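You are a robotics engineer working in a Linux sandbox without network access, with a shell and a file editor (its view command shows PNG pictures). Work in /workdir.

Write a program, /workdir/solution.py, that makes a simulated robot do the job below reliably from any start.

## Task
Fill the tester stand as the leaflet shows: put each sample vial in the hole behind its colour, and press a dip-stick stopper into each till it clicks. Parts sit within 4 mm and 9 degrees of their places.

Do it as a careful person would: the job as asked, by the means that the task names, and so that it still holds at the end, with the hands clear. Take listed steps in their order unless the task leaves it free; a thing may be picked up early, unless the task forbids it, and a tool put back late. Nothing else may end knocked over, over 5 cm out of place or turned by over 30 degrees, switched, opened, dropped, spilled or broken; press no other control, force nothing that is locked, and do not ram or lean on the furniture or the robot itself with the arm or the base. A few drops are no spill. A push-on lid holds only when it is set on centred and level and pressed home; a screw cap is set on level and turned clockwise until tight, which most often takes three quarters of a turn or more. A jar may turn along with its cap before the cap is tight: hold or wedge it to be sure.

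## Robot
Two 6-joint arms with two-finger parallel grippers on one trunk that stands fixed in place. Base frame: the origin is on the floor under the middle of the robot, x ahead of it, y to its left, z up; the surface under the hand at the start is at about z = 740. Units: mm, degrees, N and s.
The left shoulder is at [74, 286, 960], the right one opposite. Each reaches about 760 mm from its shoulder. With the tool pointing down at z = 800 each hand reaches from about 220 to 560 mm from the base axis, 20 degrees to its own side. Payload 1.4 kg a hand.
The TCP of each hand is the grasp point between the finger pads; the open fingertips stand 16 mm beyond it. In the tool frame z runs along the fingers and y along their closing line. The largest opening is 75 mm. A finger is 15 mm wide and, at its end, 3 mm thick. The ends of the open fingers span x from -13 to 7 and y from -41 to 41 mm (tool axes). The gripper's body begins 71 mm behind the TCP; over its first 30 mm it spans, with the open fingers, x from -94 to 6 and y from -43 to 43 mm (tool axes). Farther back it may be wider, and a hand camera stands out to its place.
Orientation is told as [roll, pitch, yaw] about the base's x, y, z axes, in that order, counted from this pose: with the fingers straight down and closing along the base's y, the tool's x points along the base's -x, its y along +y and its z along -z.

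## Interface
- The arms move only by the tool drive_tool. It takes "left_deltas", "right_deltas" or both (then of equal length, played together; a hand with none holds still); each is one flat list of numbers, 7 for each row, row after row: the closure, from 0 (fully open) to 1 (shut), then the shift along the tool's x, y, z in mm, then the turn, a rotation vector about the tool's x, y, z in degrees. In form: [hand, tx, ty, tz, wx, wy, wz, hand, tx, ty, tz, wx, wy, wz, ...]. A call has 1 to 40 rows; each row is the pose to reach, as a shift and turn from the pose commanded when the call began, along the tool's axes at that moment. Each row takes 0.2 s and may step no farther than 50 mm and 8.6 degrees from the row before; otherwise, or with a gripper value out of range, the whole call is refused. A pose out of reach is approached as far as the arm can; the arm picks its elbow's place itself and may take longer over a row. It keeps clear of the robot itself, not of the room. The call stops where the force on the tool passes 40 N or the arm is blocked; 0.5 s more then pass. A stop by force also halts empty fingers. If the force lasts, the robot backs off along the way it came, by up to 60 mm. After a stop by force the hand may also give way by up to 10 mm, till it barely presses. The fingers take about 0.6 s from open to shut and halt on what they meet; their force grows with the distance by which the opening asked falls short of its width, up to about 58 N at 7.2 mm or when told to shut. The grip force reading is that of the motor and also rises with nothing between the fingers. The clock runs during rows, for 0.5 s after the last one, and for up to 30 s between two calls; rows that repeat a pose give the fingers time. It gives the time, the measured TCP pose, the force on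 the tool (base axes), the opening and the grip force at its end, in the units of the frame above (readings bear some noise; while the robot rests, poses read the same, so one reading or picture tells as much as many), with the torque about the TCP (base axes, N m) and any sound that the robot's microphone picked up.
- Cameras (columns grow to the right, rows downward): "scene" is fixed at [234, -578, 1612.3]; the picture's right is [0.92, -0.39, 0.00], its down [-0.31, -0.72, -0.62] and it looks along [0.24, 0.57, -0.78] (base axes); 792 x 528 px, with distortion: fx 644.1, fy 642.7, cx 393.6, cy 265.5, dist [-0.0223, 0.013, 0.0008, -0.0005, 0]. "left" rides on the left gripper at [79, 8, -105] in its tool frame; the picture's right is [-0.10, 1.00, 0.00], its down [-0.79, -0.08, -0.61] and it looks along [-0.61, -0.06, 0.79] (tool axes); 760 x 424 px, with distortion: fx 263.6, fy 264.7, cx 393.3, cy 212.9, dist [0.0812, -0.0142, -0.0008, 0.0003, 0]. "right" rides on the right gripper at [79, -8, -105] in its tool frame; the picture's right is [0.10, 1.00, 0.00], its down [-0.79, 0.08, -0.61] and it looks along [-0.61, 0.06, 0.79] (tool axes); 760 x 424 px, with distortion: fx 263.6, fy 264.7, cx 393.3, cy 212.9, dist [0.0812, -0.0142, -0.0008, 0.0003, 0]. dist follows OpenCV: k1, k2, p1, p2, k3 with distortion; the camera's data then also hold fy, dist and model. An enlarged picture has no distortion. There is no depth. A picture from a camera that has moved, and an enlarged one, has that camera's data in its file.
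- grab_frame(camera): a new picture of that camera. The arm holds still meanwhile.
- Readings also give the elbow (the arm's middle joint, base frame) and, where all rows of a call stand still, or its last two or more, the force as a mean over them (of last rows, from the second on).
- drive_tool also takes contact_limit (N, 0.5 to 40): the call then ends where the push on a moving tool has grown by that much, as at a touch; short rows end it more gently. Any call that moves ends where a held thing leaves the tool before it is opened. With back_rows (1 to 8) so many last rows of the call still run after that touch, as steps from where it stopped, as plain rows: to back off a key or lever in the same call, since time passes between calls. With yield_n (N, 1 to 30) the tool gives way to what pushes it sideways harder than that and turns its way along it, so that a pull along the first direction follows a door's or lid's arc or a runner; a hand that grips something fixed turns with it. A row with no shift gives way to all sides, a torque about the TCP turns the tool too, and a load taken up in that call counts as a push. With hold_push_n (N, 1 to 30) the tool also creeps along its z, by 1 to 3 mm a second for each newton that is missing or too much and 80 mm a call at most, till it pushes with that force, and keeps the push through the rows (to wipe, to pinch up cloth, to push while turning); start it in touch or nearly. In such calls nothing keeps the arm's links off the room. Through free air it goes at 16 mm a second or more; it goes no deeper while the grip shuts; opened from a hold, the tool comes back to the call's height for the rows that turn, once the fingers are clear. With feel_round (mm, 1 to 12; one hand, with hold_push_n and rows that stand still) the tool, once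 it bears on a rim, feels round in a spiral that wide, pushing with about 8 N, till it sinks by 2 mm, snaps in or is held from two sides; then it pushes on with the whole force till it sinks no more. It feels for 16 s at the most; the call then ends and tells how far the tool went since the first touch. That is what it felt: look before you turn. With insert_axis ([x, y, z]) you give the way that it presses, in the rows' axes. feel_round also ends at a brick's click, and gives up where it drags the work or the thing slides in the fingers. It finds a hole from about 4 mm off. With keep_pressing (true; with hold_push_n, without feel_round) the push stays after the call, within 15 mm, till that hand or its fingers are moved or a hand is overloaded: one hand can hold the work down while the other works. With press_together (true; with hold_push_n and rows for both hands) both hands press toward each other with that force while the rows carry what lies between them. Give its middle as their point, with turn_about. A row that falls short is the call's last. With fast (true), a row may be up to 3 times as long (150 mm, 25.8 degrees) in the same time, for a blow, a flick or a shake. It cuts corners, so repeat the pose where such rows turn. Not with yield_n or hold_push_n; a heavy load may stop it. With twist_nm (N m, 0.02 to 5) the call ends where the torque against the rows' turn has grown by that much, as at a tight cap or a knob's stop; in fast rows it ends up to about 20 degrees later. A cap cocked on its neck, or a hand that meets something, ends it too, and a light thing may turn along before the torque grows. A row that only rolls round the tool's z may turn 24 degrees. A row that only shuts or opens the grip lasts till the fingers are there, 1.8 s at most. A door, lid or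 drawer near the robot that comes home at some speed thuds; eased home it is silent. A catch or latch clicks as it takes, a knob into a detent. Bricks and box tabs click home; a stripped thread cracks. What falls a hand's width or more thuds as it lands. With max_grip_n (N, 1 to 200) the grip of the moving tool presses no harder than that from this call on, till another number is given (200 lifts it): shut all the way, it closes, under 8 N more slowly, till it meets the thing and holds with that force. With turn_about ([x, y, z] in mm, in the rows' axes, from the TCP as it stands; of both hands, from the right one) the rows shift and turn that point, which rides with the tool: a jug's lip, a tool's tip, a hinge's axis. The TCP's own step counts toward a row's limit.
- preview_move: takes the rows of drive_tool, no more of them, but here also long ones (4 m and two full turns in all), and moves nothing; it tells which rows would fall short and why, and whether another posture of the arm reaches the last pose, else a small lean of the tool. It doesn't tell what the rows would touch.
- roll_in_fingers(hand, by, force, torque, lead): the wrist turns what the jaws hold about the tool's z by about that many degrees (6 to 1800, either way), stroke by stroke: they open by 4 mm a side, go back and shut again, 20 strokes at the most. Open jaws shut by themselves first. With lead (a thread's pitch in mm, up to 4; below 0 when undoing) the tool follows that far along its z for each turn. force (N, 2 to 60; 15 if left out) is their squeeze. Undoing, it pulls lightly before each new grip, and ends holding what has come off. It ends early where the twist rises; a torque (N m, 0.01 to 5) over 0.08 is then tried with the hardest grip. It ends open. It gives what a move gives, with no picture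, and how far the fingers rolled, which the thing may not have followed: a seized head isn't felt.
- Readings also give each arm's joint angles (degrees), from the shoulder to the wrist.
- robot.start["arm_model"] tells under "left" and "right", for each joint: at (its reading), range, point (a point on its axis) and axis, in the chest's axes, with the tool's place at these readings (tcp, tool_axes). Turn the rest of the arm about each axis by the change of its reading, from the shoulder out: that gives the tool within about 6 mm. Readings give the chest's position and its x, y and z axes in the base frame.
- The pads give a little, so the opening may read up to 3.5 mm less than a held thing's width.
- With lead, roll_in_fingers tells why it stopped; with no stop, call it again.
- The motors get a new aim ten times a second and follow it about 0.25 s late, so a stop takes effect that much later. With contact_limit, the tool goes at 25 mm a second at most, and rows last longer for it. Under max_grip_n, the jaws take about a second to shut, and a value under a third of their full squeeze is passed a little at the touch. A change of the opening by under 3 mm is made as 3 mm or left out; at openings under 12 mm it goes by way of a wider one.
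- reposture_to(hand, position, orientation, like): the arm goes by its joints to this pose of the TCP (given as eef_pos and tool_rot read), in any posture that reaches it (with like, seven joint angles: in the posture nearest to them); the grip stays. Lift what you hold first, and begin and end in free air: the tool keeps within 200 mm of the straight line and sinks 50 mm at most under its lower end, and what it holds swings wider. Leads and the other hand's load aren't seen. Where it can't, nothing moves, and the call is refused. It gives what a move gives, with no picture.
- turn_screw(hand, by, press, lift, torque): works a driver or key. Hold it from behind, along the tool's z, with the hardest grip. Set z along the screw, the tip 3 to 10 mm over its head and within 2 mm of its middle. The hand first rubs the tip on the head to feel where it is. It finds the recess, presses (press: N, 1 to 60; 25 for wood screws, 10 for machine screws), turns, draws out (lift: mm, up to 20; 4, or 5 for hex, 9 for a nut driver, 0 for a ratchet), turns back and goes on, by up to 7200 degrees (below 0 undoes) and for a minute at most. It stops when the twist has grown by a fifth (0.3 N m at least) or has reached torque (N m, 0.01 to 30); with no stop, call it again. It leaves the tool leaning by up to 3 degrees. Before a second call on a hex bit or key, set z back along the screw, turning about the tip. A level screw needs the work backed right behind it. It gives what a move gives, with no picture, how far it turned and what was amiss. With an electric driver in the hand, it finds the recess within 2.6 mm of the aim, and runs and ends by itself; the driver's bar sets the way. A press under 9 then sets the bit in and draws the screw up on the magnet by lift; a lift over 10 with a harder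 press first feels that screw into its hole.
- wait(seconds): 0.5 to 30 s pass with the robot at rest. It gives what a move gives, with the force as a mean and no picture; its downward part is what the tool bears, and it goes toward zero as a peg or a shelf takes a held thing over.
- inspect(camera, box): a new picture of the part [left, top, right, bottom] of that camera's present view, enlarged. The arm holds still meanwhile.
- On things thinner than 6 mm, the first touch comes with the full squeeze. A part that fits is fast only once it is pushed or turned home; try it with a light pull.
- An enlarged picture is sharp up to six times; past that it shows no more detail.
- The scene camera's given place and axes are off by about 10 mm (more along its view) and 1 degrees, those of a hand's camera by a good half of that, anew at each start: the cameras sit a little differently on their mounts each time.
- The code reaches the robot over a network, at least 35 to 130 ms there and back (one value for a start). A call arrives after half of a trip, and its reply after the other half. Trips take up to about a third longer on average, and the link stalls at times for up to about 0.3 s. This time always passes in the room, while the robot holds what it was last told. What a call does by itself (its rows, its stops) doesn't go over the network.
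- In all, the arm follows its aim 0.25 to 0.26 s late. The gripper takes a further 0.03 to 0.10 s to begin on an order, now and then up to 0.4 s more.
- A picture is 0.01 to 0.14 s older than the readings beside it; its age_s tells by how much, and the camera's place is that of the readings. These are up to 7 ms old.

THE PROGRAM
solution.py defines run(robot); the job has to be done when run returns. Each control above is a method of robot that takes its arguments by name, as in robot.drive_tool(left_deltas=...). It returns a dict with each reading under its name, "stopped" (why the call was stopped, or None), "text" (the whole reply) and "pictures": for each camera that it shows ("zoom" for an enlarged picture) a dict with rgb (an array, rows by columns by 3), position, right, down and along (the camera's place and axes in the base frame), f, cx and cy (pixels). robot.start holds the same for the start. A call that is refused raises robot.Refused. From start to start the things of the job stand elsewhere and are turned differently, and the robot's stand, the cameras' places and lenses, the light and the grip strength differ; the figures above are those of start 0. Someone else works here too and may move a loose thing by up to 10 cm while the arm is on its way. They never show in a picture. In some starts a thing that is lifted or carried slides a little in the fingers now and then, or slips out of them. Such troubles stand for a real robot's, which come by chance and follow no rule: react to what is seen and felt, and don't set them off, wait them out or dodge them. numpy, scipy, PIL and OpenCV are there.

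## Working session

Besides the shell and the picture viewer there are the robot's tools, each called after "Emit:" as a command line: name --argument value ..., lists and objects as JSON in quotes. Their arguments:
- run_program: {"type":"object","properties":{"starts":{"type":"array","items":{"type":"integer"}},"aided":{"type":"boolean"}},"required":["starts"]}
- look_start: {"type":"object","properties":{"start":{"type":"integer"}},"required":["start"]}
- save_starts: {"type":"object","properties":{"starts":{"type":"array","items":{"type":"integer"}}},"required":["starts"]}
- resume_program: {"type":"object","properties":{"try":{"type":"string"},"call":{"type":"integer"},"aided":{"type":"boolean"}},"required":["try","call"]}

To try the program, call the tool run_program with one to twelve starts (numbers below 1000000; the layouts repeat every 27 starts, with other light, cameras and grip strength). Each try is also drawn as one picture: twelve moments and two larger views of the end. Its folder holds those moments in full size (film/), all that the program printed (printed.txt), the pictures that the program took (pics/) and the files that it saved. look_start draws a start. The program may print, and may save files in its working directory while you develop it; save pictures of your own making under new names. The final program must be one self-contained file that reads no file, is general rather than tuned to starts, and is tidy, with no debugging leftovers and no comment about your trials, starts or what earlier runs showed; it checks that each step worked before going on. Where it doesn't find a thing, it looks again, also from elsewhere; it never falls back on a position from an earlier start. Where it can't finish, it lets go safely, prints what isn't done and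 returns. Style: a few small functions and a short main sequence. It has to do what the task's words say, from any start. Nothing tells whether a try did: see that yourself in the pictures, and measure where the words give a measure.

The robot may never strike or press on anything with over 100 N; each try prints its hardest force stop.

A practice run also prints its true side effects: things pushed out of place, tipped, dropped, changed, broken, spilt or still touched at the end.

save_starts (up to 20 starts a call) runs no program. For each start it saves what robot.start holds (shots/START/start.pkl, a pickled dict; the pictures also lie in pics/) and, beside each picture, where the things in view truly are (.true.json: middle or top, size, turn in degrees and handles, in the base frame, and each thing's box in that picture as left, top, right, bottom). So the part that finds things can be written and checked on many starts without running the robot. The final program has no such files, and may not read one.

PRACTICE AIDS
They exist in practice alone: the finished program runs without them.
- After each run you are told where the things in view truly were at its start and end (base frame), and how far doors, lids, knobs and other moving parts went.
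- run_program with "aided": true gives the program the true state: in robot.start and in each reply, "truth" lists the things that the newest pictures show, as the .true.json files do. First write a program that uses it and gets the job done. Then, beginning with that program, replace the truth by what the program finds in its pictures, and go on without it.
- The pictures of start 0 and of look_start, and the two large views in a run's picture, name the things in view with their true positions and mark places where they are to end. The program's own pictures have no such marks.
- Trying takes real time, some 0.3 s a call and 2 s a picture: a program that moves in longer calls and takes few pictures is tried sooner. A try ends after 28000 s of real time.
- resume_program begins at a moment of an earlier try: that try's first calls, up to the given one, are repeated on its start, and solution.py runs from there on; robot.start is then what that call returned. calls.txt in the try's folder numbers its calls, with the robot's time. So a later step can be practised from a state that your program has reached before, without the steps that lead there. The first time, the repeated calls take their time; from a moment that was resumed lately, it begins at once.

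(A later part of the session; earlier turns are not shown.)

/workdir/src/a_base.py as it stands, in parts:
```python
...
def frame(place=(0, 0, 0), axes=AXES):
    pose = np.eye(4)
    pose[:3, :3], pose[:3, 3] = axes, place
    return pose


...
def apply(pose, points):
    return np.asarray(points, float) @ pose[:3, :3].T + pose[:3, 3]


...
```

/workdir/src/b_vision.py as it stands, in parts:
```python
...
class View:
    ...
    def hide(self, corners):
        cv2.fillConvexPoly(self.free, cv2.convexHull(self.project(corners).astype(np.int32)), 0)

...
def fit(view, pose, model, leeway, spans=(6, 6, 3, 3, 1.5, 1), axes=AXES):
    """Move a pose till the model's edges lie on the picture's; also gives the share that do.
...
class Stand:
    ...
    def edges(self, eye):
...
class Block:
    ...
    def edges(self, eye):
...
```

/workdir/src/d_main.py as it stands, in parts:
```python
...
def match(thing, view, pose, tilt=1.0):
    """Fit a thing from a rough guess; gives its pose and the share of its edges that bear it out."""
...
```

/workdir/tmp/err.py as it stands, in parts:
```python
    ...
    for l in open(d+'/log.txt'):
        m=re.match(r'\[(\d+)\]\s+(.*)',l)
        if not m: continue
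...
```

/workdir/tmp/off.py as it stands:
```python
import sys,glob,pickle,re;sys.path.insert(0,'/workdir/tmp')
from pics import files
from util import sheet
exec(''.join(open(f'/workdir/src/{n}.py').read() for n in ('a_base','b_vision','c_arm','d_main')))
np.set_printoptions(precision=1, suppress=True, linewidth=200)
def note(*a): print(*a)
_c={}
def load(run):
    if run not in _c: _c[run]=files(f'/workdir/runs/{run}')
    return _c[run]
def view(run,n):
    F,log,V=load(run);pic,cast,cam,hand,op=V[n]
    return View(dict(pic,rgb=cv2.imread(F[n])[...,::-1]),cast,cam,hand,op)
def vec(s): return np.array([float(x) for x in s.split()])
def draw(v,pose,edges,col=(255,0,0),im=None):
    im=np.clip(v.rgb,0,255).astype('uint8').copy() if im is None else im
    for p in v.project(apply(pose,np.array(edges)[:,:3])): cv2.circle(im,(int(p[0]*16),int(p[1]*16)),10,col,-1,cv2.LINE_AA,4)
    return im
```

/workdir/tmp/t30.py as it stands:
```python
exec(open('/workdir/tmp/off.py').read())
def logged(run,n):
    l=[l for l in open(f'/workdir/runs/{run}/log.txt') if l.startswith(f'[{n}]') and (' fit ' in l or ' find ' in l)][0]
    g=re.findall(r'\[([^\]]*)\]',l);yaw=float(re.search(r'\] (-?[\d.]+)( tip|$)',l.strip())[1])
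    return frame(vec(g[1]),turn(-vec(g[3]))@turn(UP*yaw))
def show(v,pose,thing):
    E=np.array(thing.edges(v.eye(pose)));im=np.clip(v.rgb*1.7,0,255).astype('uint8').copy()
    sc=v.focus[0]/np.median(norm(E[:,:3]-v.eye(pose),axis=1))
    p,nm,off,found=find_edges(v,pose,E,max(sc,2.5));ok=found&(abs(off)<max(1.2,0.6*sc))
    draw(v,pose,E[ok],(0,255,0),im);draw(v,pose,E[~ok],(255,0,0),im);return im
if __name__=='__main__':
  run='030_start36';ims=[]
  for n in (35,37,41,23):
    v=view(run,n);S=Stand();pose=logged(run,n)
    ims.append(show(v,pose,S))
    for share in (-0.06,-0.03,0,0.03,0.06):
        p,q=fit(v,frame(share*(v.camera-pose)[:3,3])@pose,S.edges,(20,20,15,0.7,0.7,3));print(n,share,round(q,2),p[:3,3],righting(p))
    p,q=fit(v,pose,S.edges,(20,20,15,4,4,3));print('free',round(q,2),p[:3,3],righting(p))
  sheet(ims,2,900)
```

View /workdir/tmp/a.png

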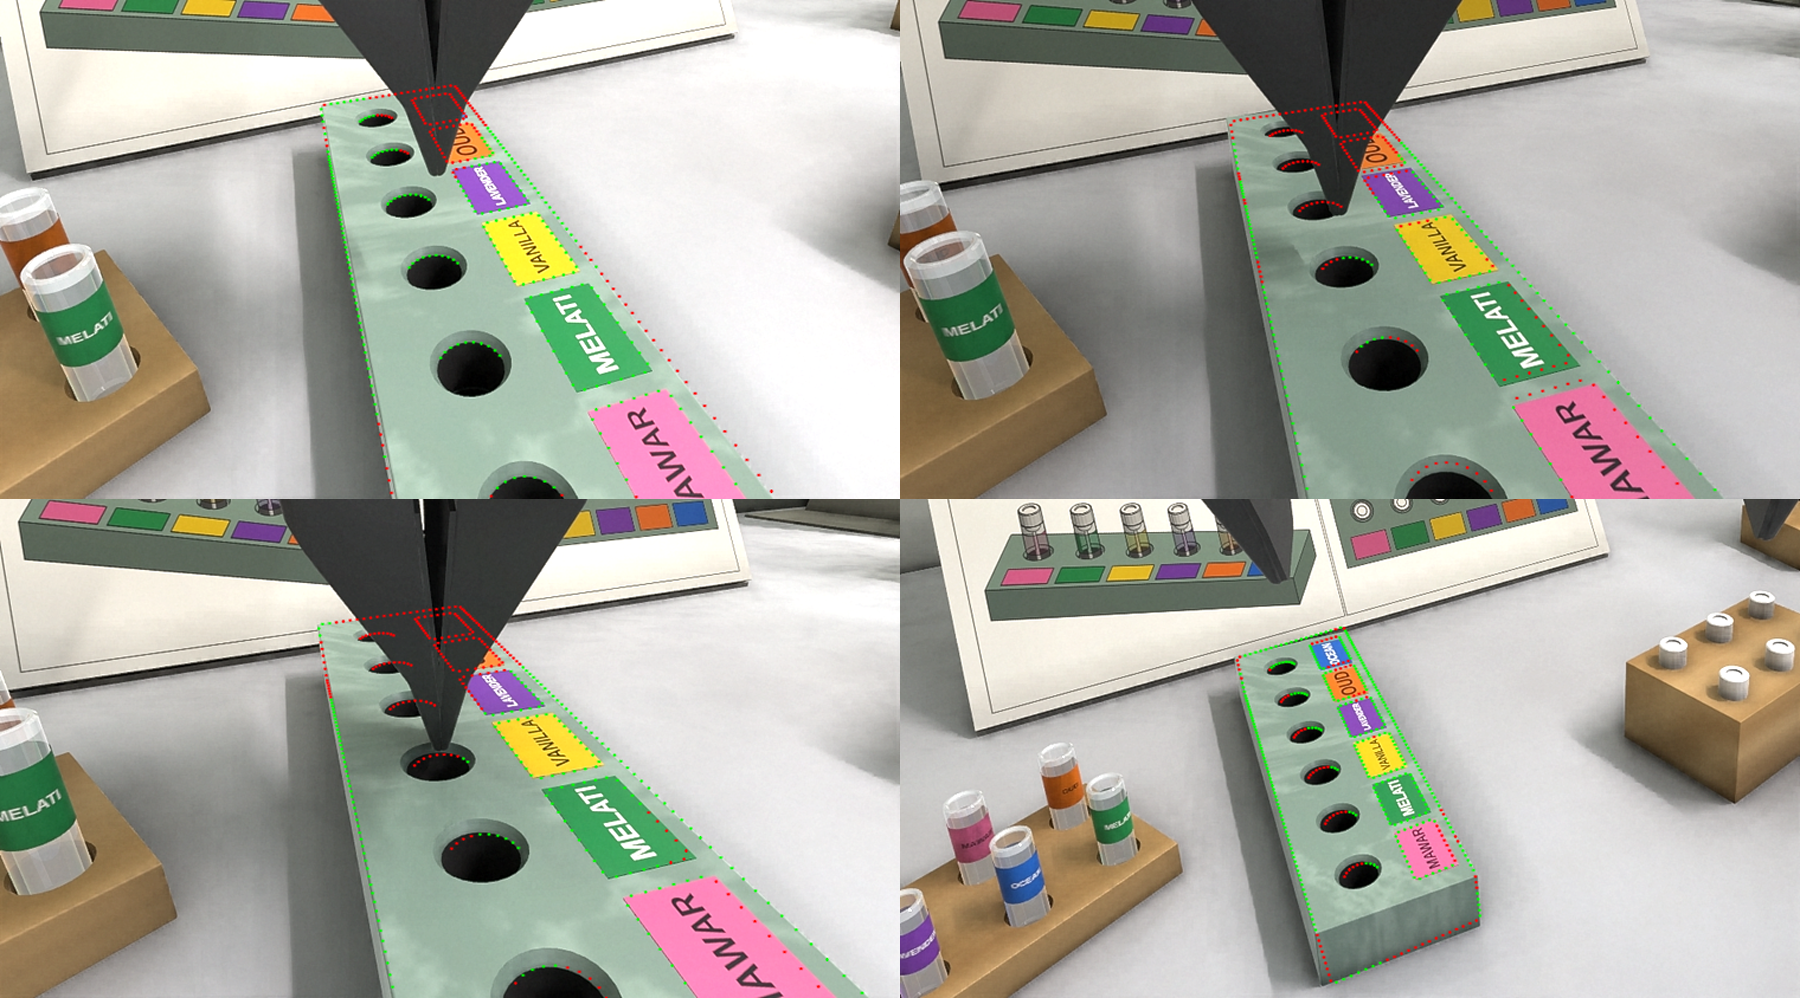

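```bash
cd /workdir && cat > tmp/t31.py <<'E'
exec(open('/workdir/tmp/t30.py').read().split("if __name__")[0])
from multiprocessing import Pool
def cases(run):
    filled=set();held=None;hole=None;out=[]
    for l in open(f'/workdir/runs/{run}/log.txt'):
        m=re.match(r'\[(\d+)\]\s+(.*)',l)
        if not m: continue
        n,t=int(m[1]),m[2]
        if t.startswith('TAKE'): _,side,shade,idx,hole=t.split()[:5];hole=int(hole)
        if t.startswith('grasp'): held=(shade,vec(re.findall(r'\[([^\]]*)\]',t)[0]),vec(re.findall(r'\[([^\]]*)\]',t)[1]))
        if t.startswith('in ['): held=None
        if t.startswith('vial'): filled=filled|{hole}
        if t.startswith('fit') and 'tester' in t: out.append((run,n,filled,held,hole))
    return out
def prep(c):
    run,n,filled,held,hole=c
    v=view(run,n);S=Stand();S.filled=filled;pose=logged(run,n)
    if held:
        K=Stopper if held[0]=='white' else Vial
        v.hide(apply(frame(apply(v.hand,held[1])),K.hull))
    return v,S,pose
def job(c):
    v,S,pose=prep(c);hole=c[4] or 2
    def top(eye):
        E=S.edges(eye);return E[E[:,2]>25.5-2*(E[:,12]!=0)]
    a,qa=fit(v,pose,S.edges,(20,20,15,.7,.7,3));b,qb=fit(v,pose,top,(20,20,15,.7,.7,3))
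    eye=v.eye(b);d=lambda p:norm(apply(p,S.seats[hole])-v.camera[:3,3])
    ang=np.degrees(np.arcsin((abs(eye[1])-32)/norm(eye-[0,0,13])))
    return ang,d(a)-d(b),qa,qb
if __name__=='__main__':
    cv2.setNumThreads(1)
    C=[c for d in sorted(glob.glob('/workdir/runs/02[89]_*')+glob.glob('/workdir/runs/030_*')) for c in cases(d.split('/')[-1])]
    R=np.array(Pool().map(job,C,20));np.set_printoptions(precision=2)
    for lo,hi in ((-90,-5),(-5,0),(0,3),(3,6),(6,10),(10,15),(15,20),(20,25),(25,30),(30,40),(40,90)):
        r=R[(R[:,0]>=lo)&(R[:,0]<hi)]
        if len(r): print(lo,hi,len(r),np.percentile(r[:,1],[1,16,50,84,99]),np.percentile(r[:,2:],[2,50],axis=0).T.ravel())
E
nproc; time python3 tmp/t31.py
```

```text
2multiprocessing.pool.RemoteTraceback: 
"""
Traceback (most recent call last):
  File "/workdir/tmp/t31.py", line 26, in job
    a,qa=fit(v,pose,S.edges,(20,20,15,.7,.7,3));b,qb=fit(v,pose,top,(20,20,15,.7,.7,3))
         ~~~^^^^^^^^^^^^^^^^^^^^^^^^^^^^^^^^^^^
  File "<string>", line 322, in fit
  File "<string>", line 462, in edges
TypeError: list indices must be integers or slices, not NoneType
"""

The above exception was the direct cause of the following exception:

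Traceback (most recent call last):
  File "/workdir/tmp/t31.py", line 33, in <module>
    R=np.array(Pool().map(job,C,20));np.set_printoptions(precision=2)
               ~~~~~~~~~~^^^^^^^^^^
TypeError: list indices must be integers or slices, not NoneType

real	1m55.666s
user	3m39.742s
sys	0m6.498s
```

```bash
cd /workdir && sed -i "s/if t.startswith('vial'): filled=filled|{hole}/if re.match('(EVENT )?vial \\\\d 0.[4-9]',t): filled=filled|{hole}/" tmp/t31.py && grep -n "filled|" tmp/t31.py && export OMP_NUM_THREADS=1 OPENBLAS_NUM_THREADS=1 && time python3 tmp/t31.py
```

```text
12:        if re.match('(EVENT )?vial \d 0.[4-9]',t): filled=filled|{hole}
-90 -5 245 [-0.02  0.    0.    0.01  0.21] [0.83 0.93 0.81 0.92]
-5 0 215 [-0.07 -0.    0.    0.23  0.78] [0.82 0.91 0.81 0.91]
0 3 150 [-1.77 -0.4   0.12  1.9   5.95] [0.71 0.85 0.78 0.88]
3 6 95 [-0.88 -0.06  0.24  0.59 15.32] [0.67 0.81 0.81 0.91]
6 10 45 [-0.53 -0.07  0.27  0.62  1.57] [0.69 0.86 0.8  0.92]
10 15 133 [-0.94 -0.02  0.25  0.59  1.15] [0.74 0.85 0.77 0.87]
15 20 180 [-1.16 -0.14  0.11  0.39  1.01] [0.74 0.86 0.71 0.87]
20 25 320 [-0.88 -0.01  0.12  0.38  1.21] [0.74 0.85 0.74 0.86]
25 30 285 [-0.31  0.01  0.19  0.35  0.88] [0.77 0.86 0.77 0.88]
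30 40 192 [-0.25  0.08  0.24  0.69  1.06] [0.77 0.86 0.76 0.87]
40 90 3 [0.19 0.19 0.2  0.29 0.33] [0.89 0.9  0.89 0.89]/workdir/tmp/t31.py:12: SyntaxWarning: invalid escape sequence '\d'
  if re.match('(EVENT )?vial \d 0.[4-9]',t): filled=filled|{hole}

real	2m6.889s
user	4m1.430s
sys	0m7.128s
```

```bash
cd /workdir && cat build.sh && wc -l src/*.py && cat src/a_base.py src/b_vision.py
```

```text
#!/bin/bash
cd /workdir && cat src/a_base.py src/b_vision.py src/c_arm.py src/d_main.py $1 src/dbg.py > solution.py && python3 tmp/chk.py
  103 src/a_base.py
  410 src/b_vision.py
  186 src/c_arm.py
  412 src/d_main.py
   40 src/dbg.py
 1151 total
"""Fill the tester stand: each vial behind its colour, then a stopper pressed into each.

Poses are 4 x 4 matrices in mm. The hand cameras measure the stand, the blocks and the
held part against their known shapes, and every move is made relative to that.
"""
from contextlib import suppress
from functools import cached_property
from types import SimpleNamespace

import cv2
import numpy as np
from numpy.linalg import inv, norm
from scipy.ndimage import gaussian_filter1d
from scipy.optimize import least_squares, linear_sum_assignment
from scipy.spatial.transform import Rotation

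TABLE = 740.0
COLOURS = ("pink", "green", "yellow", "purple", "orange", "blue")
PAINT = {
    "pink": (220, 112, 155), "green": (45, 145, 78), "yellow": (228, 200, 45),
    "purple": (128, 72, 165), "orange": (240, 125, 42), "blue": (48, 110, 195),
    "wood": (175, 135, 85), "marble": (135, 162, 140), "grey": (170, 170, 170),
    "white": (225, 225, 225), "dark": (12, 12, 12),
}
# hue, spread of the hue, least and most saturation
SHADES = {
    "pink": (336, 16, 0.3, 1), "green": (140, 22, 0.42, 1), "yellow": (51, 9, 0.55, 1),
    "purple": (276, 20, 0.3, 1), "orange": (23, 9, 0.66, 1), "blue": (214, 16, 0.42, 1),
    "wood": (33, 11, 0.3, 0.72), "marble": (135, 40, 0.08, 0.38),
}
RADIUS = 7.0                      # of a vial and of a stopper's head
VIAL_LENGTH = 46.0
BAND = (21.4, 38.5)               # a vial's coloured band, above its foot
HEAD = 11.0                       # height of a stopper's head
STEM = 38.0                       # plug and dip stick below the head
TIP = np.array([6.3, 0.0, 15.7])  # lowest corner of the leaning fingers, tool frame
STIFFNESS = [8e4] * 4 + [1e4] * 3  # of the joints, N mm per radian
WRIST = np.array([-44.0, 0.0, -240.0])
MOST_LEAN = 44.0                  # beyond it the hand's camera comes too low
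CLEAR = 878.0                     # fingertip height at which a held part passes over everything
AJAR = 30.0                       # opening that fits round one part and between its neighbours
DOWN = np.diag([-1.0, 1.0, -1.0])
AXES = np.eye(3)
UP = AXES[2]


class Trouble(Exception):
    """A step did not work."""


# ---------------------------------------------------------------- geometry

def frame(place=(0, 0, 0), axes=AXES):
    pose = np.eye(4)
    pose[:3, :3], pose[:3, 3] = axes, place
    return pose


def turn(degrees):
    return cv2.Rodrigues(np.radians(np.asarray(degrees, float)))[0]


def turn_of(axes):
    return Rotation.from_matrix(axes).as_rotvec(degrees=True)


def turn_about(point, degrees):
    axes = turn(degrees)
    return frame(point - axes @ point, axes)


def apply(pose, points):
    return np.asarray(points, float) @ pose[:3, :3].T + pose[:3, 3]


def raised(pose, height):
    return frame(UP * height) @ pose


def heading(vector):
    return np.degrees(np.arctan2(vector[1], vector[0]))


def righting(pose):
    """The turn that sets a pose's z axis upright."""
    axis = np.cross(pose[:3, 2], UP)
    return axis / (norm(axis) + 1e-9) * np.degrees(np.arccos(np.clip(pose[2, 2], -1, 1)))


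def lattice(*ticks):
    return np.stack(np.meshgrid(*ticks), -1).reshape(-1, len(ticks))


def gap(start, end):
    """The shift (mm) and the turn (degrees) from one pose to another."""
    return norm(end[:3, 3] - start[:3, 3]), norm(turn_of(end[:3, :3] @ start[:3, :3].T))


def between(start, end, share):
    axes = turn(share * turn_of(end[:3, :3] @ start[:3, :3].T)) @ start[:3, :3]
    return frame(start[:3, 3] + share * (end[:3, 3] - start[:3, 3]), axes)


# ---------------------------------------------------------------- pictures

def camera_pose(picture):
    axes = np.c_[picture["right"], picture["down"], picture["along"]]
    return frame(picture["position"], Rotation.from_matrix(axes).as_matrix())


def colour_cast(picture):
    """The tint that the camera gives to the grey table."""
    pixels = picture["rgb"][20:150, 150:600].reshape(-1, 3) + 1.0
    low, high = pixels.min(1), pixels.max(1)
    pixels = pixels[(low > 50) & (high < 250) & (low > 0.7 * high)]
    return np.median(pixels / pixels.mean(1, keepdims=True), 0) if len(pixels) else np.ones(3)


def sample(image, pixels):
    pixels = np.asarray(pixels, np.float32)
    if pixels.ndim == 2:
        return sample(image, pixels[None])[0]
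    return cv2.remap(image, pixels, None, cv2.INTER_LINEAR)


def doubled(x, y):
    """A direction at twice its angle, so that opposite ones become alike."""
    return np.stack([x * x - y * y, 2 * x * y], -1)


class View:
    """A picture, the camera's pose, and which pixels the fingers leave free."""

    def __init__(self, picture, cast, camera, hand, opening):
        self.rgb = (picture["rgb"] / cast).astype(np.float32)
        self.camera, self.hand = camera, hand
        self.focus = np.array([picture["f"], picture.get("fy", picture["f"])])
        self.centre = np.array([picture["cx"], picture["cy"]])
        self.distortion = picture.get("dist", np.zeros(5))
        self.free = np.zeros(self.rgb.shape[:2], np.float32)
        self.free[4:-4, 4:-4] = 1
        finger = np.array([[8, -1, 17], [-6, -1, 17], [8, 4, 17], [8, 30, -71], [-90, -1, -71]])
        for side in (-1, 1):
            self.hide(apply(hand, (finger + [0, opening / 2, 0]) * [1, side, 1]))
        self.masks = {}
        self.hsv = cv2.split(cv2.cvtColor(cv2.GaussianBlur(self.rgb, (0, 0), 0.8), cv2.COLOR_RGB2HSV))

    def project(self, points):
        local = apply(inv(self.camera), points)
        x, y = np.moveaxis(local[..., :2] / np.maximum(local[..., 2:], 1), -1, 0)
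        k1, k2, p1, p2 = self.distortion[:4]
        r2 = np.minimum(x * x + y * y, 4)
        gain = 1 + k1 * r2 + k2 * r2 * r2
        bent = [x * gain + 2 * p1 * x * y + p2 * (r2 + 2 * x * x),
                y * gain + p1 * (r2 + 2 * y * y) + 2 * p2 * x * y]
        return np.stack(bent, -1) * self.focus + self.centre

    def hide(self, corners):
        cv2.fillConvexPoly(self.free, cv2.convexHull(self.project(corners).astype(np.int32)), 0)

    def eye(self, pose):
        """The camera's place in a thing's own frame."""
        return apply(inv(pose), self.camera[:3, 3])

    @cached_property
    def grain(self):
        """At each pixel, the doubled direction across the edge that runs there."""
        light = np.log(cv2.GaussianBlur(self.rgb, (0, 0), 0.9) + 20)
        slopes = doubled(*np.gradient(light, axis=(1, 0))).mean(2)
        slopes = cv2.GaussianBlur(slopes, (0, 0), 1.2)
        return slopes / (norm(slopes, axis=2, keepdims=True) + 0.012 ** 2) * self.free[..., None]

    def mask(self, shade):
        if shade not in self.masks:
            hue, saturation, value = self.hsv
            bright = np.percentile(value[::4, ::4], 80)
            if shade == "dark":
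                mask = value < 0.25 * bright
            elif shade == "white":
                mask = (saturation < 0.25) & (value > 0.35 * bright)
            elif shade == "band":
                mask = np.max([self.mask(colour) for colour in COLOURS], 0)
            else:
                middle, spread, least, most = SHADES[shade]
                mask = ((abs((hue - middle + 180) % 360 - 180) < spread) & (saturation > least)
                        & (saturation <= most) & (value > 0.15 * bright))
            self.masks[shade] = mask * self.free
        return self.masks[shade]


# ---------------------------------------------------------------- edges and their fit
# An edge point is a row of: place, tangent, outward direction, expected change of tint.

def tint(rgb):
    rgb = np.asarray(rgb, float) + 6
    total = rgb.sum(-1, keepdims=True)
    return np.concatenate([rgb / total, np.log(total)], -1)


def contrast(inner, outer):
    step = tint(PAINT[inner]) - tint(PAINT[outer])
    step *= [0, 0, 0, 1] if "dark" in (inner, outer) else [1, 1, 1, 0]
    return step / (step @ step)


def line(start, end, outward, change, spacing=3.0):
    way = np.subtract(end, start, dtype=float)
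    length = norm(way)
    steps = np.linspace(0.6 * spacing, length - 0.6 * spacing, max(2, int(length / spacing)))
    return [np.concatenate([start + way * s / length, way / length, outward, change]) for s in steps]


def arc(centre, radius, towards, rise, change, count=10):
    """The part of a level circle on the side given; rise 0 points outward, +-1 up or down."""
    edges = []
    for angle in np.radians(heading(towards) + np.linspace(-65, 65, count)):
        out = np.array([np.cos(angle), np.sin(angle), 0])
        edges.append(np.concatenate([centre + radius * out, [-out[1], out[0], 0],
                                     UP * rise if rise else out, change]))
    return edges


def flanks(foot, radius, height, eye, change):
    """Both sides of an upright cylinder's outline."""
    sight = (eye - foot)[:2]
    edges = []
    for side in (-1, 1):
        angle = np.radians(heading(sight)) + side * np.arccos(min(1, radius / norm(sight)))
        out = np.array([np.cos(angle), np.sin(angle), 0])
        edges += line(foot + radius * out, foot + radius * out + UP * height, out, change, 1.3)
    return edges


def box_outline(size, eye, change):
    half = np.array(size) / 2
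    sight = eye - UP * half[2]
    edges = []
    for k, i, j in ((0, 1, 2), (1, 2, 0), (2, 0, 1)):
        for a, b in ((-1, -1), (-1, 1), (1, -1), (1, 1)):
            if (a * sight[i] > half[i]) != (b * sight[j] > half[j]):
                out = a * AXES[i] + b * AXES[j]
                middle = UP * half[2] + out * half
                edges += line(middle - half * AXES[k], middle + half * AXES[k], out, change)
    return edges


def band_edges(foot, eye, colour):
    low, high = foot + UP * BAND[0], foot + UP * BAND[1]
    change = contrast(colour, "grey")
    return (flanks(low, RADIUS + 0.2, BAND[1] - BAND[0], eye, change)
            + arc(low, RADIUS + 0.2, eye - foot, -1, change) + arc(high, RADIUS + 0.2, eye - foot, 1, change))


def head_edges(foot, eye):
    change = contrast("white", "wood")
    return (flanks(foot, RADIUS, HEAD, eye, change) + arc(foot, RADIUS, eye - foot, -1, change)
            + arc(foot + UP * HEAD, RADIUS, foot - eye, 1, change))


def unhidden(edges, eye, posts):
    """The edge points that none of the upright parts, given by their tops, hides."""
    edges = np.array(edges)
    sight = eye - edges[:, :3]
    flat = (sight[:, :2] ** 2).sum(1)
    keep = np.ones(len(edges), bool)
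    for top in posts:
        away = top[:2] - edges[:, :2]
        share = (away * sight[:, :2]).sum(1) / flat
        miss = norm(away - share[:, None] * sight[:, :2], axis=1)
        entry = share - np.sqrt(np.maximum((RADIUS + 1) ** 2 - miss ** 2, 0) / flat)
        keep &= ~((miss < RADIUS + 1) & (entry > 0) & (edges[:, 2] + entry * sight[:, 2] < top[2] + 1))
    return edges[keep]


def outline(view, pose, edges):
    """For each edge point: its place, its pixel and its outward normal in the picture."""
    points = apply(pose, edges[:, :3])
    pixels = view.project(points)
    along, outward = (view.project(points + 0.1 * edges[:, k:k + 3] @ pose[:3, :3].T) - pixels for k in (3, 6))
    along /= norm(along, axis=1, keepdims=True) + 1e-9
    normal = along[:, ::-1] * [1, -1]
    return points, pixels, normal * np.sign((outward * normal).sum(1))[:, None]


def sweep(view, pose, model, shifts):
    """For each of many shifts of a small model: how well edges of any colour run along its own."""
    _, pixels, normal = outline(view, pose, np.array(model(view.eye(pose))))
    moves = view.project(pose[:3, 3] + shifts) - view.project(pose[:3, 3])
    return (sample(view.grain, pixels + moves[:, None]) * doubled(*normal.T)).sum(2).mean(1)


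def find_edges(view, pose, edges, span):
    """For each edge point: its place, its normal in the picture and the way to the real edge."""
    points, pixels, normal = outline(view, pose, edges)
    steps = np.arange(-int(2 * span) - 10, int(2 * span) + 11) / 2
    across = pixels[:, None] + normal[:, None] * steps[:, None]
    profile = np.mean([sample(view.rgb, across + normal[:, None, ::-1] * [k, -k]) for k in range(-2, 3)], 0)
    rows = np.arange(len(edges))

    def fall(values):
        return -8 * gaussian_filter1d(values.sum(2), 2, axis=1, order=1, mode="nearest")

    # The tint, which shading leaves alone, picks the edge; the plain colours then place it.
    drop = fall(tint(profile) * edges[:, None, 9:])
    peak = (drop >= np.roll(drop, 1, 1)) & (drop > np.roll(drop, -1, 1)) & (drop > 0.22)
    peak &= (abs(steps) <= span) & (sample(view.free, across) > 0.5)
    best = np.where(peak, np.minimum(drop, 1) * np.exp(-0.5 * (steps / span) ** 2), -abs(steps)).argmax(1)
    found = peak[rows, best]
    drop = fall(profile * (profile[rows, best - 5] - profile[rows, best + 5])[:, None])
    best = np.where(abs(steps - steps[best, None]) <= 1.5, drop, -np.inf).argmax(1)
    a, b, c = (drop[rows, best + k] for k in (-1, 0, 1))
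    offset = steps[best] + np.clip(0.25 * (a - c) / np.minimum(a - 2 * b + c, -1e-9), -0.5, 0.5)
    return points, normal, offset, found


def fit(view, pose, model, leeway, spans=(6, 6, 3, 3, 1.5, 1), axes=AXES):
    """Move a pose till the model's edges lie on the picture's; also gives the share that do.

    leeway: how far it may plausibly shift along (mm) and turn about (degrees) the axes.
    """
    prior, moved = np.diag(1 / np.square(np.array(leeway, float))), np.zeros(6)
    edges = np.array(model(view.eye(pose)))
    for span in spans:
        scale = view.focus[0] / np.median(norm(edges[:, :3] - view.eye(pose), axis=1))
        span = max(span * scale, 2.5)
        points, normal, offset, found = find_edges(view, pose, edges, span)
        if found.sum() < 10:
            return pose, 0.0
        pixels, pivot = view.project(points), points[found].mean(0)
        ways = list(axes.T) + [np.radians(np.cross(axis, points - pivot)) for axis in axes.T]
        slope = np.stack([100 * ((view.project(points + way / 100) - pixels) * normal).sum(1) for way in ways], 1)
        step = np.zeros(6)
        for noise in np.maximum(span * np.array([1, 0.7, 0.5, 0.35, 0.25, 0.25]), 0.6):
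            weight = found / (1 + ((offset - slope @ step) / noise) ** 2) ** 2 / min(noise, 2) ** 2
            weight *= min(1, 40 / found.sum())
            step = np.linalg.solve(slope.T @ (slope * weight[:, None]) + prior,
                                   slope.T @ (weight * offset) - prior @ moved)
        moved += step
        pose = frame(axes @ step[:3]) @ turn_about(pivot, axes @ step[3:]) @ pose
    close = found & (abs(offset - slope @ step) < max(1.2, 0.6 * scale))
    return pose, close.sum() / max((sample(view.free, pixels) > 0.5).sum(), min(60, 0.5 * len(edges)))


def search(view, marks, middle, reach, count=5, cell=3.0):
    """The poses on the table where most marks (x, y, z, shade, weight) meet their shade."""
    pad, size = int(130 / cell), 2 * int(reach / cell) + 1
    ticks = (np.arange(size + 2 * pad) - pad - size // 2) * cell
    grid = np.dstack([*np.meshgrid(ticks, ticks, indexing="ij"), np.zeros((len(ticks),) * 2)]) + middle
    pixels = {z: view.project(grid + UP * z) for z in {mark[2] for mark in marks}}
    maps = {(z, shade): cv2.GaussianBlur(sample(view.mask(shade), pixels[z]), (0, 0), 0.8)
            for z, shade in {mark[2:4] for mark in marks}}
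    turns = [turn(UP * yaw) for yaw in range(0, 360, 5)]
    scores = np.zeros((len(turns), size, size), np.float32)
    for score, axes in zip(scores, turns):
        cells = np.round(np.array([mark[:2] for mark in marks]) @ axes[:2, :2].T / cell).astype(int) + pad
        for (i, j), mark in zip(cells, marks):
            score += mark[4] * maps[mark[2:4]][i:i + size, j:j + size]
    best, poses = scores.max(0), []
    for _ in range(count):
        i, j = np.unravel_index(best.argmax(), best.shape)
        poses.append(frame(grid[i + pad, j + pad], turns[scores[:, i, j].argmax()]))
        best[max(0, i - 12):i + 13, max(0, j - 12):j + 13] = -np.inf
    return poses


# ---------------------------------------------------------------- the things on the table

def ring(radius, height):
    return [turn(UP * angle) @ [radius, 0, height] for angle in range(0, 360, 30)]


class Vial:
    """A vial in the fingers; heights count from its foot."""
    name, shade = "vial", "band"
    top, middle, grasp, end, seat = VIAL_LENGTH, 32.0, 34.0, 0.0, 0.0
    steps = ((56, 9), (35, 4), (26, 2))    # heights over the seat, and the miss allowed at each
    hull = ring(RADIUS + 0.5, 0) + ring(RADIUS + 0.5, VIAL_LENGTH)
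    doubt = 1.0                            # a shift of its end that calls for a second look
    proud = 8.0                            # stopping higher over its seat, it has not gone in

    def __init__(self, colour, pose, view):
        self.colour, self.pose, self.bias = colour, pose, np.eye(4)
        self.bias = inv(self.measure(view)) @ pose

    def measure(self, view):
        """Its pose in the hand, from its coloured band."""
        fits = [fit(view, view.hand @ self.pose @ inv(self.bias) @ frame(-UP * slide),
                    lambda eye: band_edges(np.zeros(3), eye, self.colour),
                    (4, 2, 4, 1, 6, 1), (3, 3, 1.5, 1, 0.5), view.hand[:3, :3]) for slide in (0, 6, 12, -6)]
        pose, quality = max(fits, key=lambda found: min(found[1], 0.9))
        return inv(view.hand) @ pose @ self.bias if quality > 0.6 else self.pose


class Stopper:
    """A stopper in the fingers; heights count from the underside of its head."""
    name, shade = "stopper", "white"
    top, middle, grasp, end, seat = HEAD, 6.0, 1.5, -STEM, VIAL_LENGTH
    steps = ((59, 9), (46, 2), (28, 4), (13, 1.5))
    hull = ring(RADIUS + 0.5, -3) + ring(RADIUS + 0.5, HEAD) + ring(1, -STEM)
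    doubt, proud = 2.5, 4.2

    def __init__(self, colour, pose, view):
        self.pose = pose

    def measure(self, view):
        """Its pose in the hand, from the near rim of its head and the end of its stick."""
        def colours(*place):
            return sample(smooth, view.project(apply(pose, np.stack(np.broadcast_arrays(*place), -1))))

        def step(a, b):
            return norm(gaussian_filter1d(a - b, 1.5, axis=1), axis=2) / np.median(a[:, :50])

        def slipped(roll, tilt, slide):
            return turn_about(UP * self.middle, [roll, tilt, 0]) @ frame(UP * slide)

        pose, smooth = view.hand @ self.pose, cv2.GaussianBlur(view.rgb, (0, 0), 1.2)
        ys, zs = np.arange(-3, 3.1, 0.5), np.arange(HEAD - 8, HEAD + 5, 0.1)[:, None]
        xs = -np.sqrt(RADIUS ** 2 - ys ** 2)
        rim = zs[(colours(xs, ys, zs - 0.7) - colours(xs, ys, zs + 0.7)).sum((1, 2)).argmax(), 0]
        zs = -np.arange(12, 56, 0.25)
        ys = np.array([y + slope * zs for y in np.arange(-1, 1.1, 0.2) for slope in np.arange(-0.08, 0.08, 0.005)])
        sides = np.sqrt(np.prod([step(colours(0, ys + 0.6 * k, zs), colours(0, ys + 1.35 * k, zs))
                                 for k in (-1, 1)], 0))
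        stick = np.minimum(sides[:, :80], 0.3).sum(1).argmax()
        core = np.mean([colours(0, ys + k, zs) for k in (-0.3, 0, 0.3)], 0)
        breaks = np.pad(step(core[:, :-4], core[:, 4:])[stick], 2)
        end = 40 + np.cumsum((np.minimum(sides[stick] / 0.09, 2) - 1 - 200 * np.maximum(breaks - 0.1, 0))[42:]).argmax()
        end += breaks[end:end + 8].argmax()
        seen = view.project(apply(pose, [[-RADIUS, 0, rim + 0.3], [0, ys[stick, end], zs[end]]]))
        marks = [[-RADIUS, 0, HEAD], [-1, 0, -STEM]]
        slip = least_squares(lambda s: (view.project(apply(pose @ slipped(*s), marks)) - seen).ravel(), np.zeros(3))
        return self.pose @ slipped(*slip.x)


class Stand:
    name, size = "tester stand", (216, 64, 26)
    seats = [np.array([34 * (i - 2.5), 10.0, 8.0]) for i in range(6)]

    def __init__(self):
        self.pose = None
        self.filled = set()

    def marks(self):
        marks = []
        for i, (x, y, _) in enumerate(self.seats):
            marks += [(x - 7, -18, 26, COLOURS[i], 1), (x + 7, -18, 26, COLOURS[i], 1),
                      (x + 17, y, 26, "marble", 0.3), (x, 26, 26, "marble", 0.3),
                      (x, y, 34, COLOURS[i], 1) if i in self.filled else (x, y, 26, "dark", 1)]
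        return marks

    def edges(self, eye):
        edges = box_outline(self.size, eye, contrast("marble", "grey"))
        for i, seat in enumerate(self.seats):
            label, change = np.array([seat[0], -18, 26]), contrast(COLOURS[i], "marble")
            for out, along in ((9 * AXES[1], 14.5 * AXES[0]), (14.5 * AXES[0], 9 * AXES[1])):
                for side in (out, -out):
                    edges += line(label + side - along, label + side + along, side, change)
            if i in self.filled:
                edges += band_edges(seat, eye, COLOURS[i])[::2]
            else:
                edges += arc(np.append(seat[:2], 23.8), 7.6, seat - eye, 0, contrast("dark", "marble"))
        return unhidden(edges, eye, [self.seats[i] + UP * VIAL_LENGTH for i in self.filled])


class Block:
    """A wooden block with six holes for vials or for stoppers."""

    def __init__(self, kind, height, seat_height, bore, shades):
        self.kind, self.name, self.size, self.pose = kind, f"{kind.name} block", (110, 72, height), None
        self.seats = [np.array([38.0 * i, 19.0 * j, seat_height]) for j in (-1, 1) for i in (-1, 0, 1)]
        self.holes = [np.append(seat[:2], height) for seat in self.seats]
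        self.bore, self.shades, self.parts = bore, list(shades), dict(enumerate(shades))

    def marks(self):
        top = self.size[2]
        marks = [(*(seat + UP * self.kind.middle), self.kind.shade, len(self.shades) / 3) for seat in self.seats]
        marks += [(x, y, z, "wood", 0.5) for x in (-50, -19, 19, 50) for y in (-31, 0, 31) for z in (3, top)]
        beside = [(x, y) for x in (-50, 0, 50) for y in (-44, 44)] + [(x, y) for x in (-63, 63) for y in (-25, 25)]
        return marks + [(x, y, z, "wood", -0.5) for x, y in beside for z in (3, top)]

    def edges(self, eye):
        def against_wood(edge):
            spot = eye + (edge[:3] - eye) * (self.size[2] - eye[2]) / (edge[2] - eye[2])
            return all(abs(spot[:2]) < np.array(self.size[:2]) / 2 - 1)

        edges = box_outline(self.size, eye, contrast("wood", "grey"))
        for i, hole in enumerate(self.holes):
            if i not in self.parts:
                edges += arc(hole, self.bore, eye - hole, 0, [0, 0, 0, -1], 14)
        for i, shade in self.parts.items():
            if shade == "white":
                edges += filter(against_wood, head_edges(self.seats[i], eye))
            else:
                edges += band_edges(self.seats[i], eye, shade)
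        return unhidden(edges, eye, [self.seats[i] + UP * self.kind.top for i in self.parts])

    def take_stock(self, view, pose):
        """Work out which seat each of the remaining parts stands on, if on any."""
        eye = view.eye(pose)
        fronts = [np.array(arc(seat + UP * self.kind.middle, RADIUS, eye - seat, 0, []))[2:-2] for seat in self.seats]

        def cover(mask, front):
            return sample(mask, view.project(apply(pose, front[:, :3]))).sum() if len(front) else 0

        scores = np.array([[cover(view.mask(shade), front) for shade in self.shades] for front in fronts])
        pairs = dict(zip(*linear_sum_assignment(scores, maximize=True)))
        self.parts = {}
        for i, j in pairs.items():
            in_sight = unhidden(fronts[i], eye, [self.seats[k] + UP * self.kind.top for k in pairs if k != i])
            if scores[i, j] >= 0.3 * (cover(view.free, in_sight) - 2):
                self.parts[int(i)] = self.shades[j]
```

```bash
cd /workdir && cat src/c_arm.py src/dbg.py
```

```text
# ---------------------------------------------------------------- an arm

def leaning(lean):
    """The hand with its fingertips at the origin, pointing down and by so many degrees along x."""
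    return frame(axes=turn([0, -lean, 0]) @ DOWN) @ frame(-TIP)


class Arm:
    """Moves one hand and looks through its camera, with the readings' errors taken out."""

    def __init__(self, robot, side):
        self.robot, self.side, self.reply = robot, side, robot.start
        self.shoulder = np.add(robot.start["arm_model"][side]["point"][0], robot.start["chest position"])
        self.shoulder[2] = robot.start["chest position"][2]
        self.read = self.read_pose()
        self.aim = self.read.copy()
        self.closure = 0.0
        self.held, self.clicked = None, False
        self.trim = np.zeros(3)
        picture = robot.start["pictures"][side]
        self.cast = colour_cast(picture)
        self.mount = inv(self.read) @ camera_pose(picture)
        self.lens = self.mount.copy()     # the camera, as measured against the fingertips
        self.slant = np.eye(4)            # the true hand in the frame of the one that is read

    def reading(self, name):
        return np.array(self.reply[f"{self.side}_{name}"], float)

    def read_pose(self):
        axes = Rotation.from_euler("xyz", self.reading("tool_rot"), degrees=True).as_matrix()
        return frame(self.reading("eef_pos"), axes @ DOWN)

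    @property
    def pose(self):
        return self.read @ self.slant

    @property
    def tip(self):
        return apply(self.pose, TIP)

    def stretch(self, point):
        return norm((point - self.shoulder)[:2])

    def slack(self, pose):
        """How much farther the arm could stretch with the hand at this pose."""
        wrist = apply(pose @ inv(self.slant), WRIST)
        return 498 - np.hypot(self.stretch(wrist) - 20, wrist[2] - self.shoulder[2])

    def spare(self, *points, lean=MOST_LEAN):
        """The reach to spare when working over the farthest of some points."""
        return self.slack(self.over(np.append(max(points, key=self.stretch)[:2], 835), lean))

    def lean_for(self, *points):
        """The least lean of the hand with which it can work over all these points."""
        return next((lean for lean in range(25, 48) if self.spare(*points, lean=lean) > 0), 48)

    def facing(self, point):
        """An upright pose at a point, its x axis pointing away from the shoulder."""
        return frame(point, turn(UP * heading(point - self.shoulder)))

    def over(self, point, lean):
        """The hand's pose with the fingertips at a point, leaning away from the shoulder."""
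        return self.facing(point) @ leaning(lean)

    def drive(self, poses, **options):
        """Send the hand through poses as they are read, a row or more to each."""
        path = []
        for start, end in zip([self.aim] + poses, poses):
            count = 1 + int(max(np.divide(gap(start, end), (45, 8))))
            path += [between(start, end, (k + 1) / count) for k in range(count)]
        while path:
            steps = [inv(self.aim) @ pose for pose in path[:40]]
            rows = [float(x) for step in steps for x in (self.closure, *step[:3, 3], *turn_of(step[:3, :3]))]
            self.reply = self.robot.drive_tool(**{f"{self.side}_deltas": rows}, **options)
            self.read, self.aim, path = self.read_pose(), path[:40][-1], path[40:]
            heard = str(self.reply.get("heard"))
            self.clicked = "snap" in heard or (self.clicked and "pop" not in heard)
            if self.reply["stopped"] or "out of reach" in self.reply["text"]:
                self.aim, path = self.read, []

    def move(self, goal, pace=28.0):
        """Go straight to a pose, easing in and out; pace is the mean step of a row in mm."""
        tip = apply(goal, TIP)
        for _ in range(15):
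            if self.slack(goal) < -3:
                goal = turn_about(tip, -self.facing(tip)[:3, 1]) @ goal
        goal = frame(self.trim) @ goal @ inv(self.slant)
        way, twist = gap(self.aim, goal)
        count = 1 + int(max(way / pace, twist / 5, np.sqrt(way) / 2))
        shares = [s * s * (3 - 2 * s) for s in np.arange(1, count + 1) / count] + [1]
        self.drive([between(self.aim, goal, share) for share in shares])
        if tip[2] > CLEAR - 14 and max(np.divide(gap(self.aim, self.read), (16, 2.5))) > 1:
            self.aim = self.read      # so far off in free air, the robot has taken another aim

    def miss(self, goal, point=TIP):
        """By how much a point that rides with the hand is off its place."""
        return apply(self.pose, point) - apply(goal, point)

    def ease(self, goal, point=TIP):
        """Go slowly to a pose in free air, and learn what the soft joints fall short by."""
        self.move(goal, 12)
        if self.miss(goal, point)[2] > 7.5:
            raise Trouble("something is in the way")
        self.trim = 0.9 * self.trim - 0.3 * np.clip(self.miss(goal, point), -4, 4)

    def rise(self):
        for height in (CLEAR - 38, CLEAR):
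            if self.tip[2] < height - 14:
                self.move(raised(self.pose, height - self.tip[2]), 10)

    def park(self):
        self.rise()
        rest = self.shoulder + [230, self.shoulder[1] / 4, -10]
        if norm(self.tip - rest) > 40:
            self.move(self.over(rest, 5))

    def straining(self, pose, force):
        """The aim at which the soft joints push with a force while the hand is held at a pose."""
        model = self.robot.start["arm_model"][self.side]
        tip, chain, bend = apply(self.read, TIP), frame(self.reply["chest position"]), np.eye(4)
        for point, axis, at, angle, stiffness in zip(model["point"], model["axis"], model["at"],
                                                     self.reading("joint angles"), STIFFNESS):
            pivot, way = apply(chain, point), chain[:3, :3] @ axis
            bend = bend @ turn_about(pivot, way * np.degrees(way @ np.cross(tip - pivot, force) / stiffness))
            chain = chain @ turn_about(np.array(point), np.multiply(axis, angle - at))
        return pose @ inv(self.read) @ bend @ self.read

    def grip(self, force):
        self.closure = 1.0
        self.drive([self.aim] * 3, max_grip_n=force)

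    def release(self, opening=AJAR):
        """Open the fingers where the hand is, and take all strain off the joints."""
        self.closure = 1 - opening / 75
        self.drive([self.read] * 3)

    def look(self, point=None, zoom=1.0):
        """A view of the hand's camera: all of it, or enlarged round a point."""
        if point is None:
            picture = self.robot.grab_frame(camera=self.side)["pictures"][self.side]
        else:
            whole = self.robot.start["pictures"][self.side]
            size = np.array(whole["rgb"].shape[1::-1])
            local = apply(inv(self.pose @ self.lens), point)
            pixel = local[:2] / max(local[2], 1) * whole["f"] + [whole["cx"], whole["cy"]]
            corner = np.clip(pixel - size / zoom / 2, 0, size - size / zoom)
            box = [int(x) for x in (*corner, *(corner + size / zoom))]
            picture = self.robot.inspect(camera=self.side, box=box)["pictures"]["zoom"]
        self.read = camera_pose(picture) @ inv(self.mount)
        return View(picture, self.cast, self.pose @ self.lens, self.pose, self.reading("width"))

    def look_past(self, point=None, zoom=1.0):
        """A view that leaves out what the held part hides."""
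        view = self.look(point, zoom)
        if self.held:
            view.hide(apply(view.hand @ self.held.pose, self.held.hull))
        return view

    def measure_lens(self, views):
        """Find the camera's true place from the open fingertips, which are dark in every view."""
        sight = TIP - self.lens[:3, 3]
        onward = np.cross(AXES[1], sight) / norm(sight[::2])
        ys, steps = np.arange(-65, 65, 0.1), np.arange(-35, 25, 0.1)
        plane = TIP + ys[None, :, None] * AXES[1] + steps[:, None, None] * onward
        greys = [sample(view.hsv[2], view.project(apply(view.hand, plane))) for view in views]
        dark = np.all([(grey < np.mean(np.percentile(grey[grey > 0], [5, 70]))) & (grey > 0) for grey in greys], 0)
        labels = cv2.connectedComponents(cv2.morphologyEx(np.uint8(dark), cv2.MORPH_OPEN, np.ones((9, 9))))[1]
        tips = []
        for half in (ys < 0, ys > 0):
            rows, columns = np.nonzero(labels == 1 + np.bincount(labels[:120, half].ravel(), minlength=2)[1:].argmax())
            if not len(rows) or not 15 < np.ptp(columns[rows > rows.max() - 15]) < 60:
                return False
            tips.append((ys[columns[rows > rows.max() - 8]].mean(), steps[rows.max()]))
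        (y, step), (apart, skew) = np.mean(tips, 0), np.subtract(tips[1], tips[0])
        if abs(skew) > 3 or not 60 < apart < 100:
            return False
        self.lens[:3, 3] = TIP - (sight + y * AXES[1] + step * onward) * (self.reading("width") + 3.2) / apart
        return True

    def level(self, pose, gain=1.0):
        """Learn the hand's slant from a thing that stands level; gives its corrected pose."""
        change = turn_about(self.pose[:3, 3], gain * righting(pose))
        self.slant = inv(self.read) @ change @ self.pose
        return change @ pose



# ---- development logging
import pickle as _pk
np.set_printoptions(precision=1, suppress=True, linewidth=200)
_LOG = []
_HELD = []
_N = [0]
_T = [None]
def note(*a):
    with open('log.txt', 'a') as f: print(f'[{_N[0]}]', *a, file=f)
class _Spy:
    def __init__(s, r): s._r = r; s.start = r.start; s.Refused = r.Refused
    def __getattr__(s, k):
        def f(**kw):
            _N[0] += 1
            r = getattr(s._r, k)(**kw)
            if r.get('truth'): _T[0] = r['truth']
            _LOG.append((_N[0], k, kw, {a: b for a, b in r.items() if a != 'pictures'}))
            extra = {a: b for a, b in r.items() if k == 'drive_tool' and b and not a.startswith(('left', 'right', 'chest', 'stops', 'stopped in')) and a not in ('text', 'clock', 'truth', 'pictures')}
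            if extra: note('   !!', extra)
            return r
        return f
_vi = View.__init__
_VIEWS = {}
def _vinit(self, picture, cast, camera, hand, opening):
    _vi(self, picture, cast, camera, hand, opening)
    self.n = _N[0]
    _VIEWS[_N[0]] = ({k: v for k, v in picture.items() if k != 'rgb'}, cast, camera, hand, opening)
View.__init__ = _vinit
_run = run
def run(robot):
    try: _run(_Spy(robot))
    except Exception as e:
        import traceback
        note('EVENT CRASH', repr(e)); note(traceback.format_exc()); print('CRASH', repr(e)[:80])
    finally: _pk.dump(_HELD, open('held.pkl', 'wb')); _pk.dump((_LOG, _VIEWS), open('log.pkl', 'wb'))
def truth(key, near=None):
    T = [t for t in (_T[0] or []) if key in t['name']]
    if near is not None: T = sorted(T, key=lambda t: norm(np.array(t['centre']) - near))[:1]
    return [(t['centre'], t['tilt']) for t in T]
```

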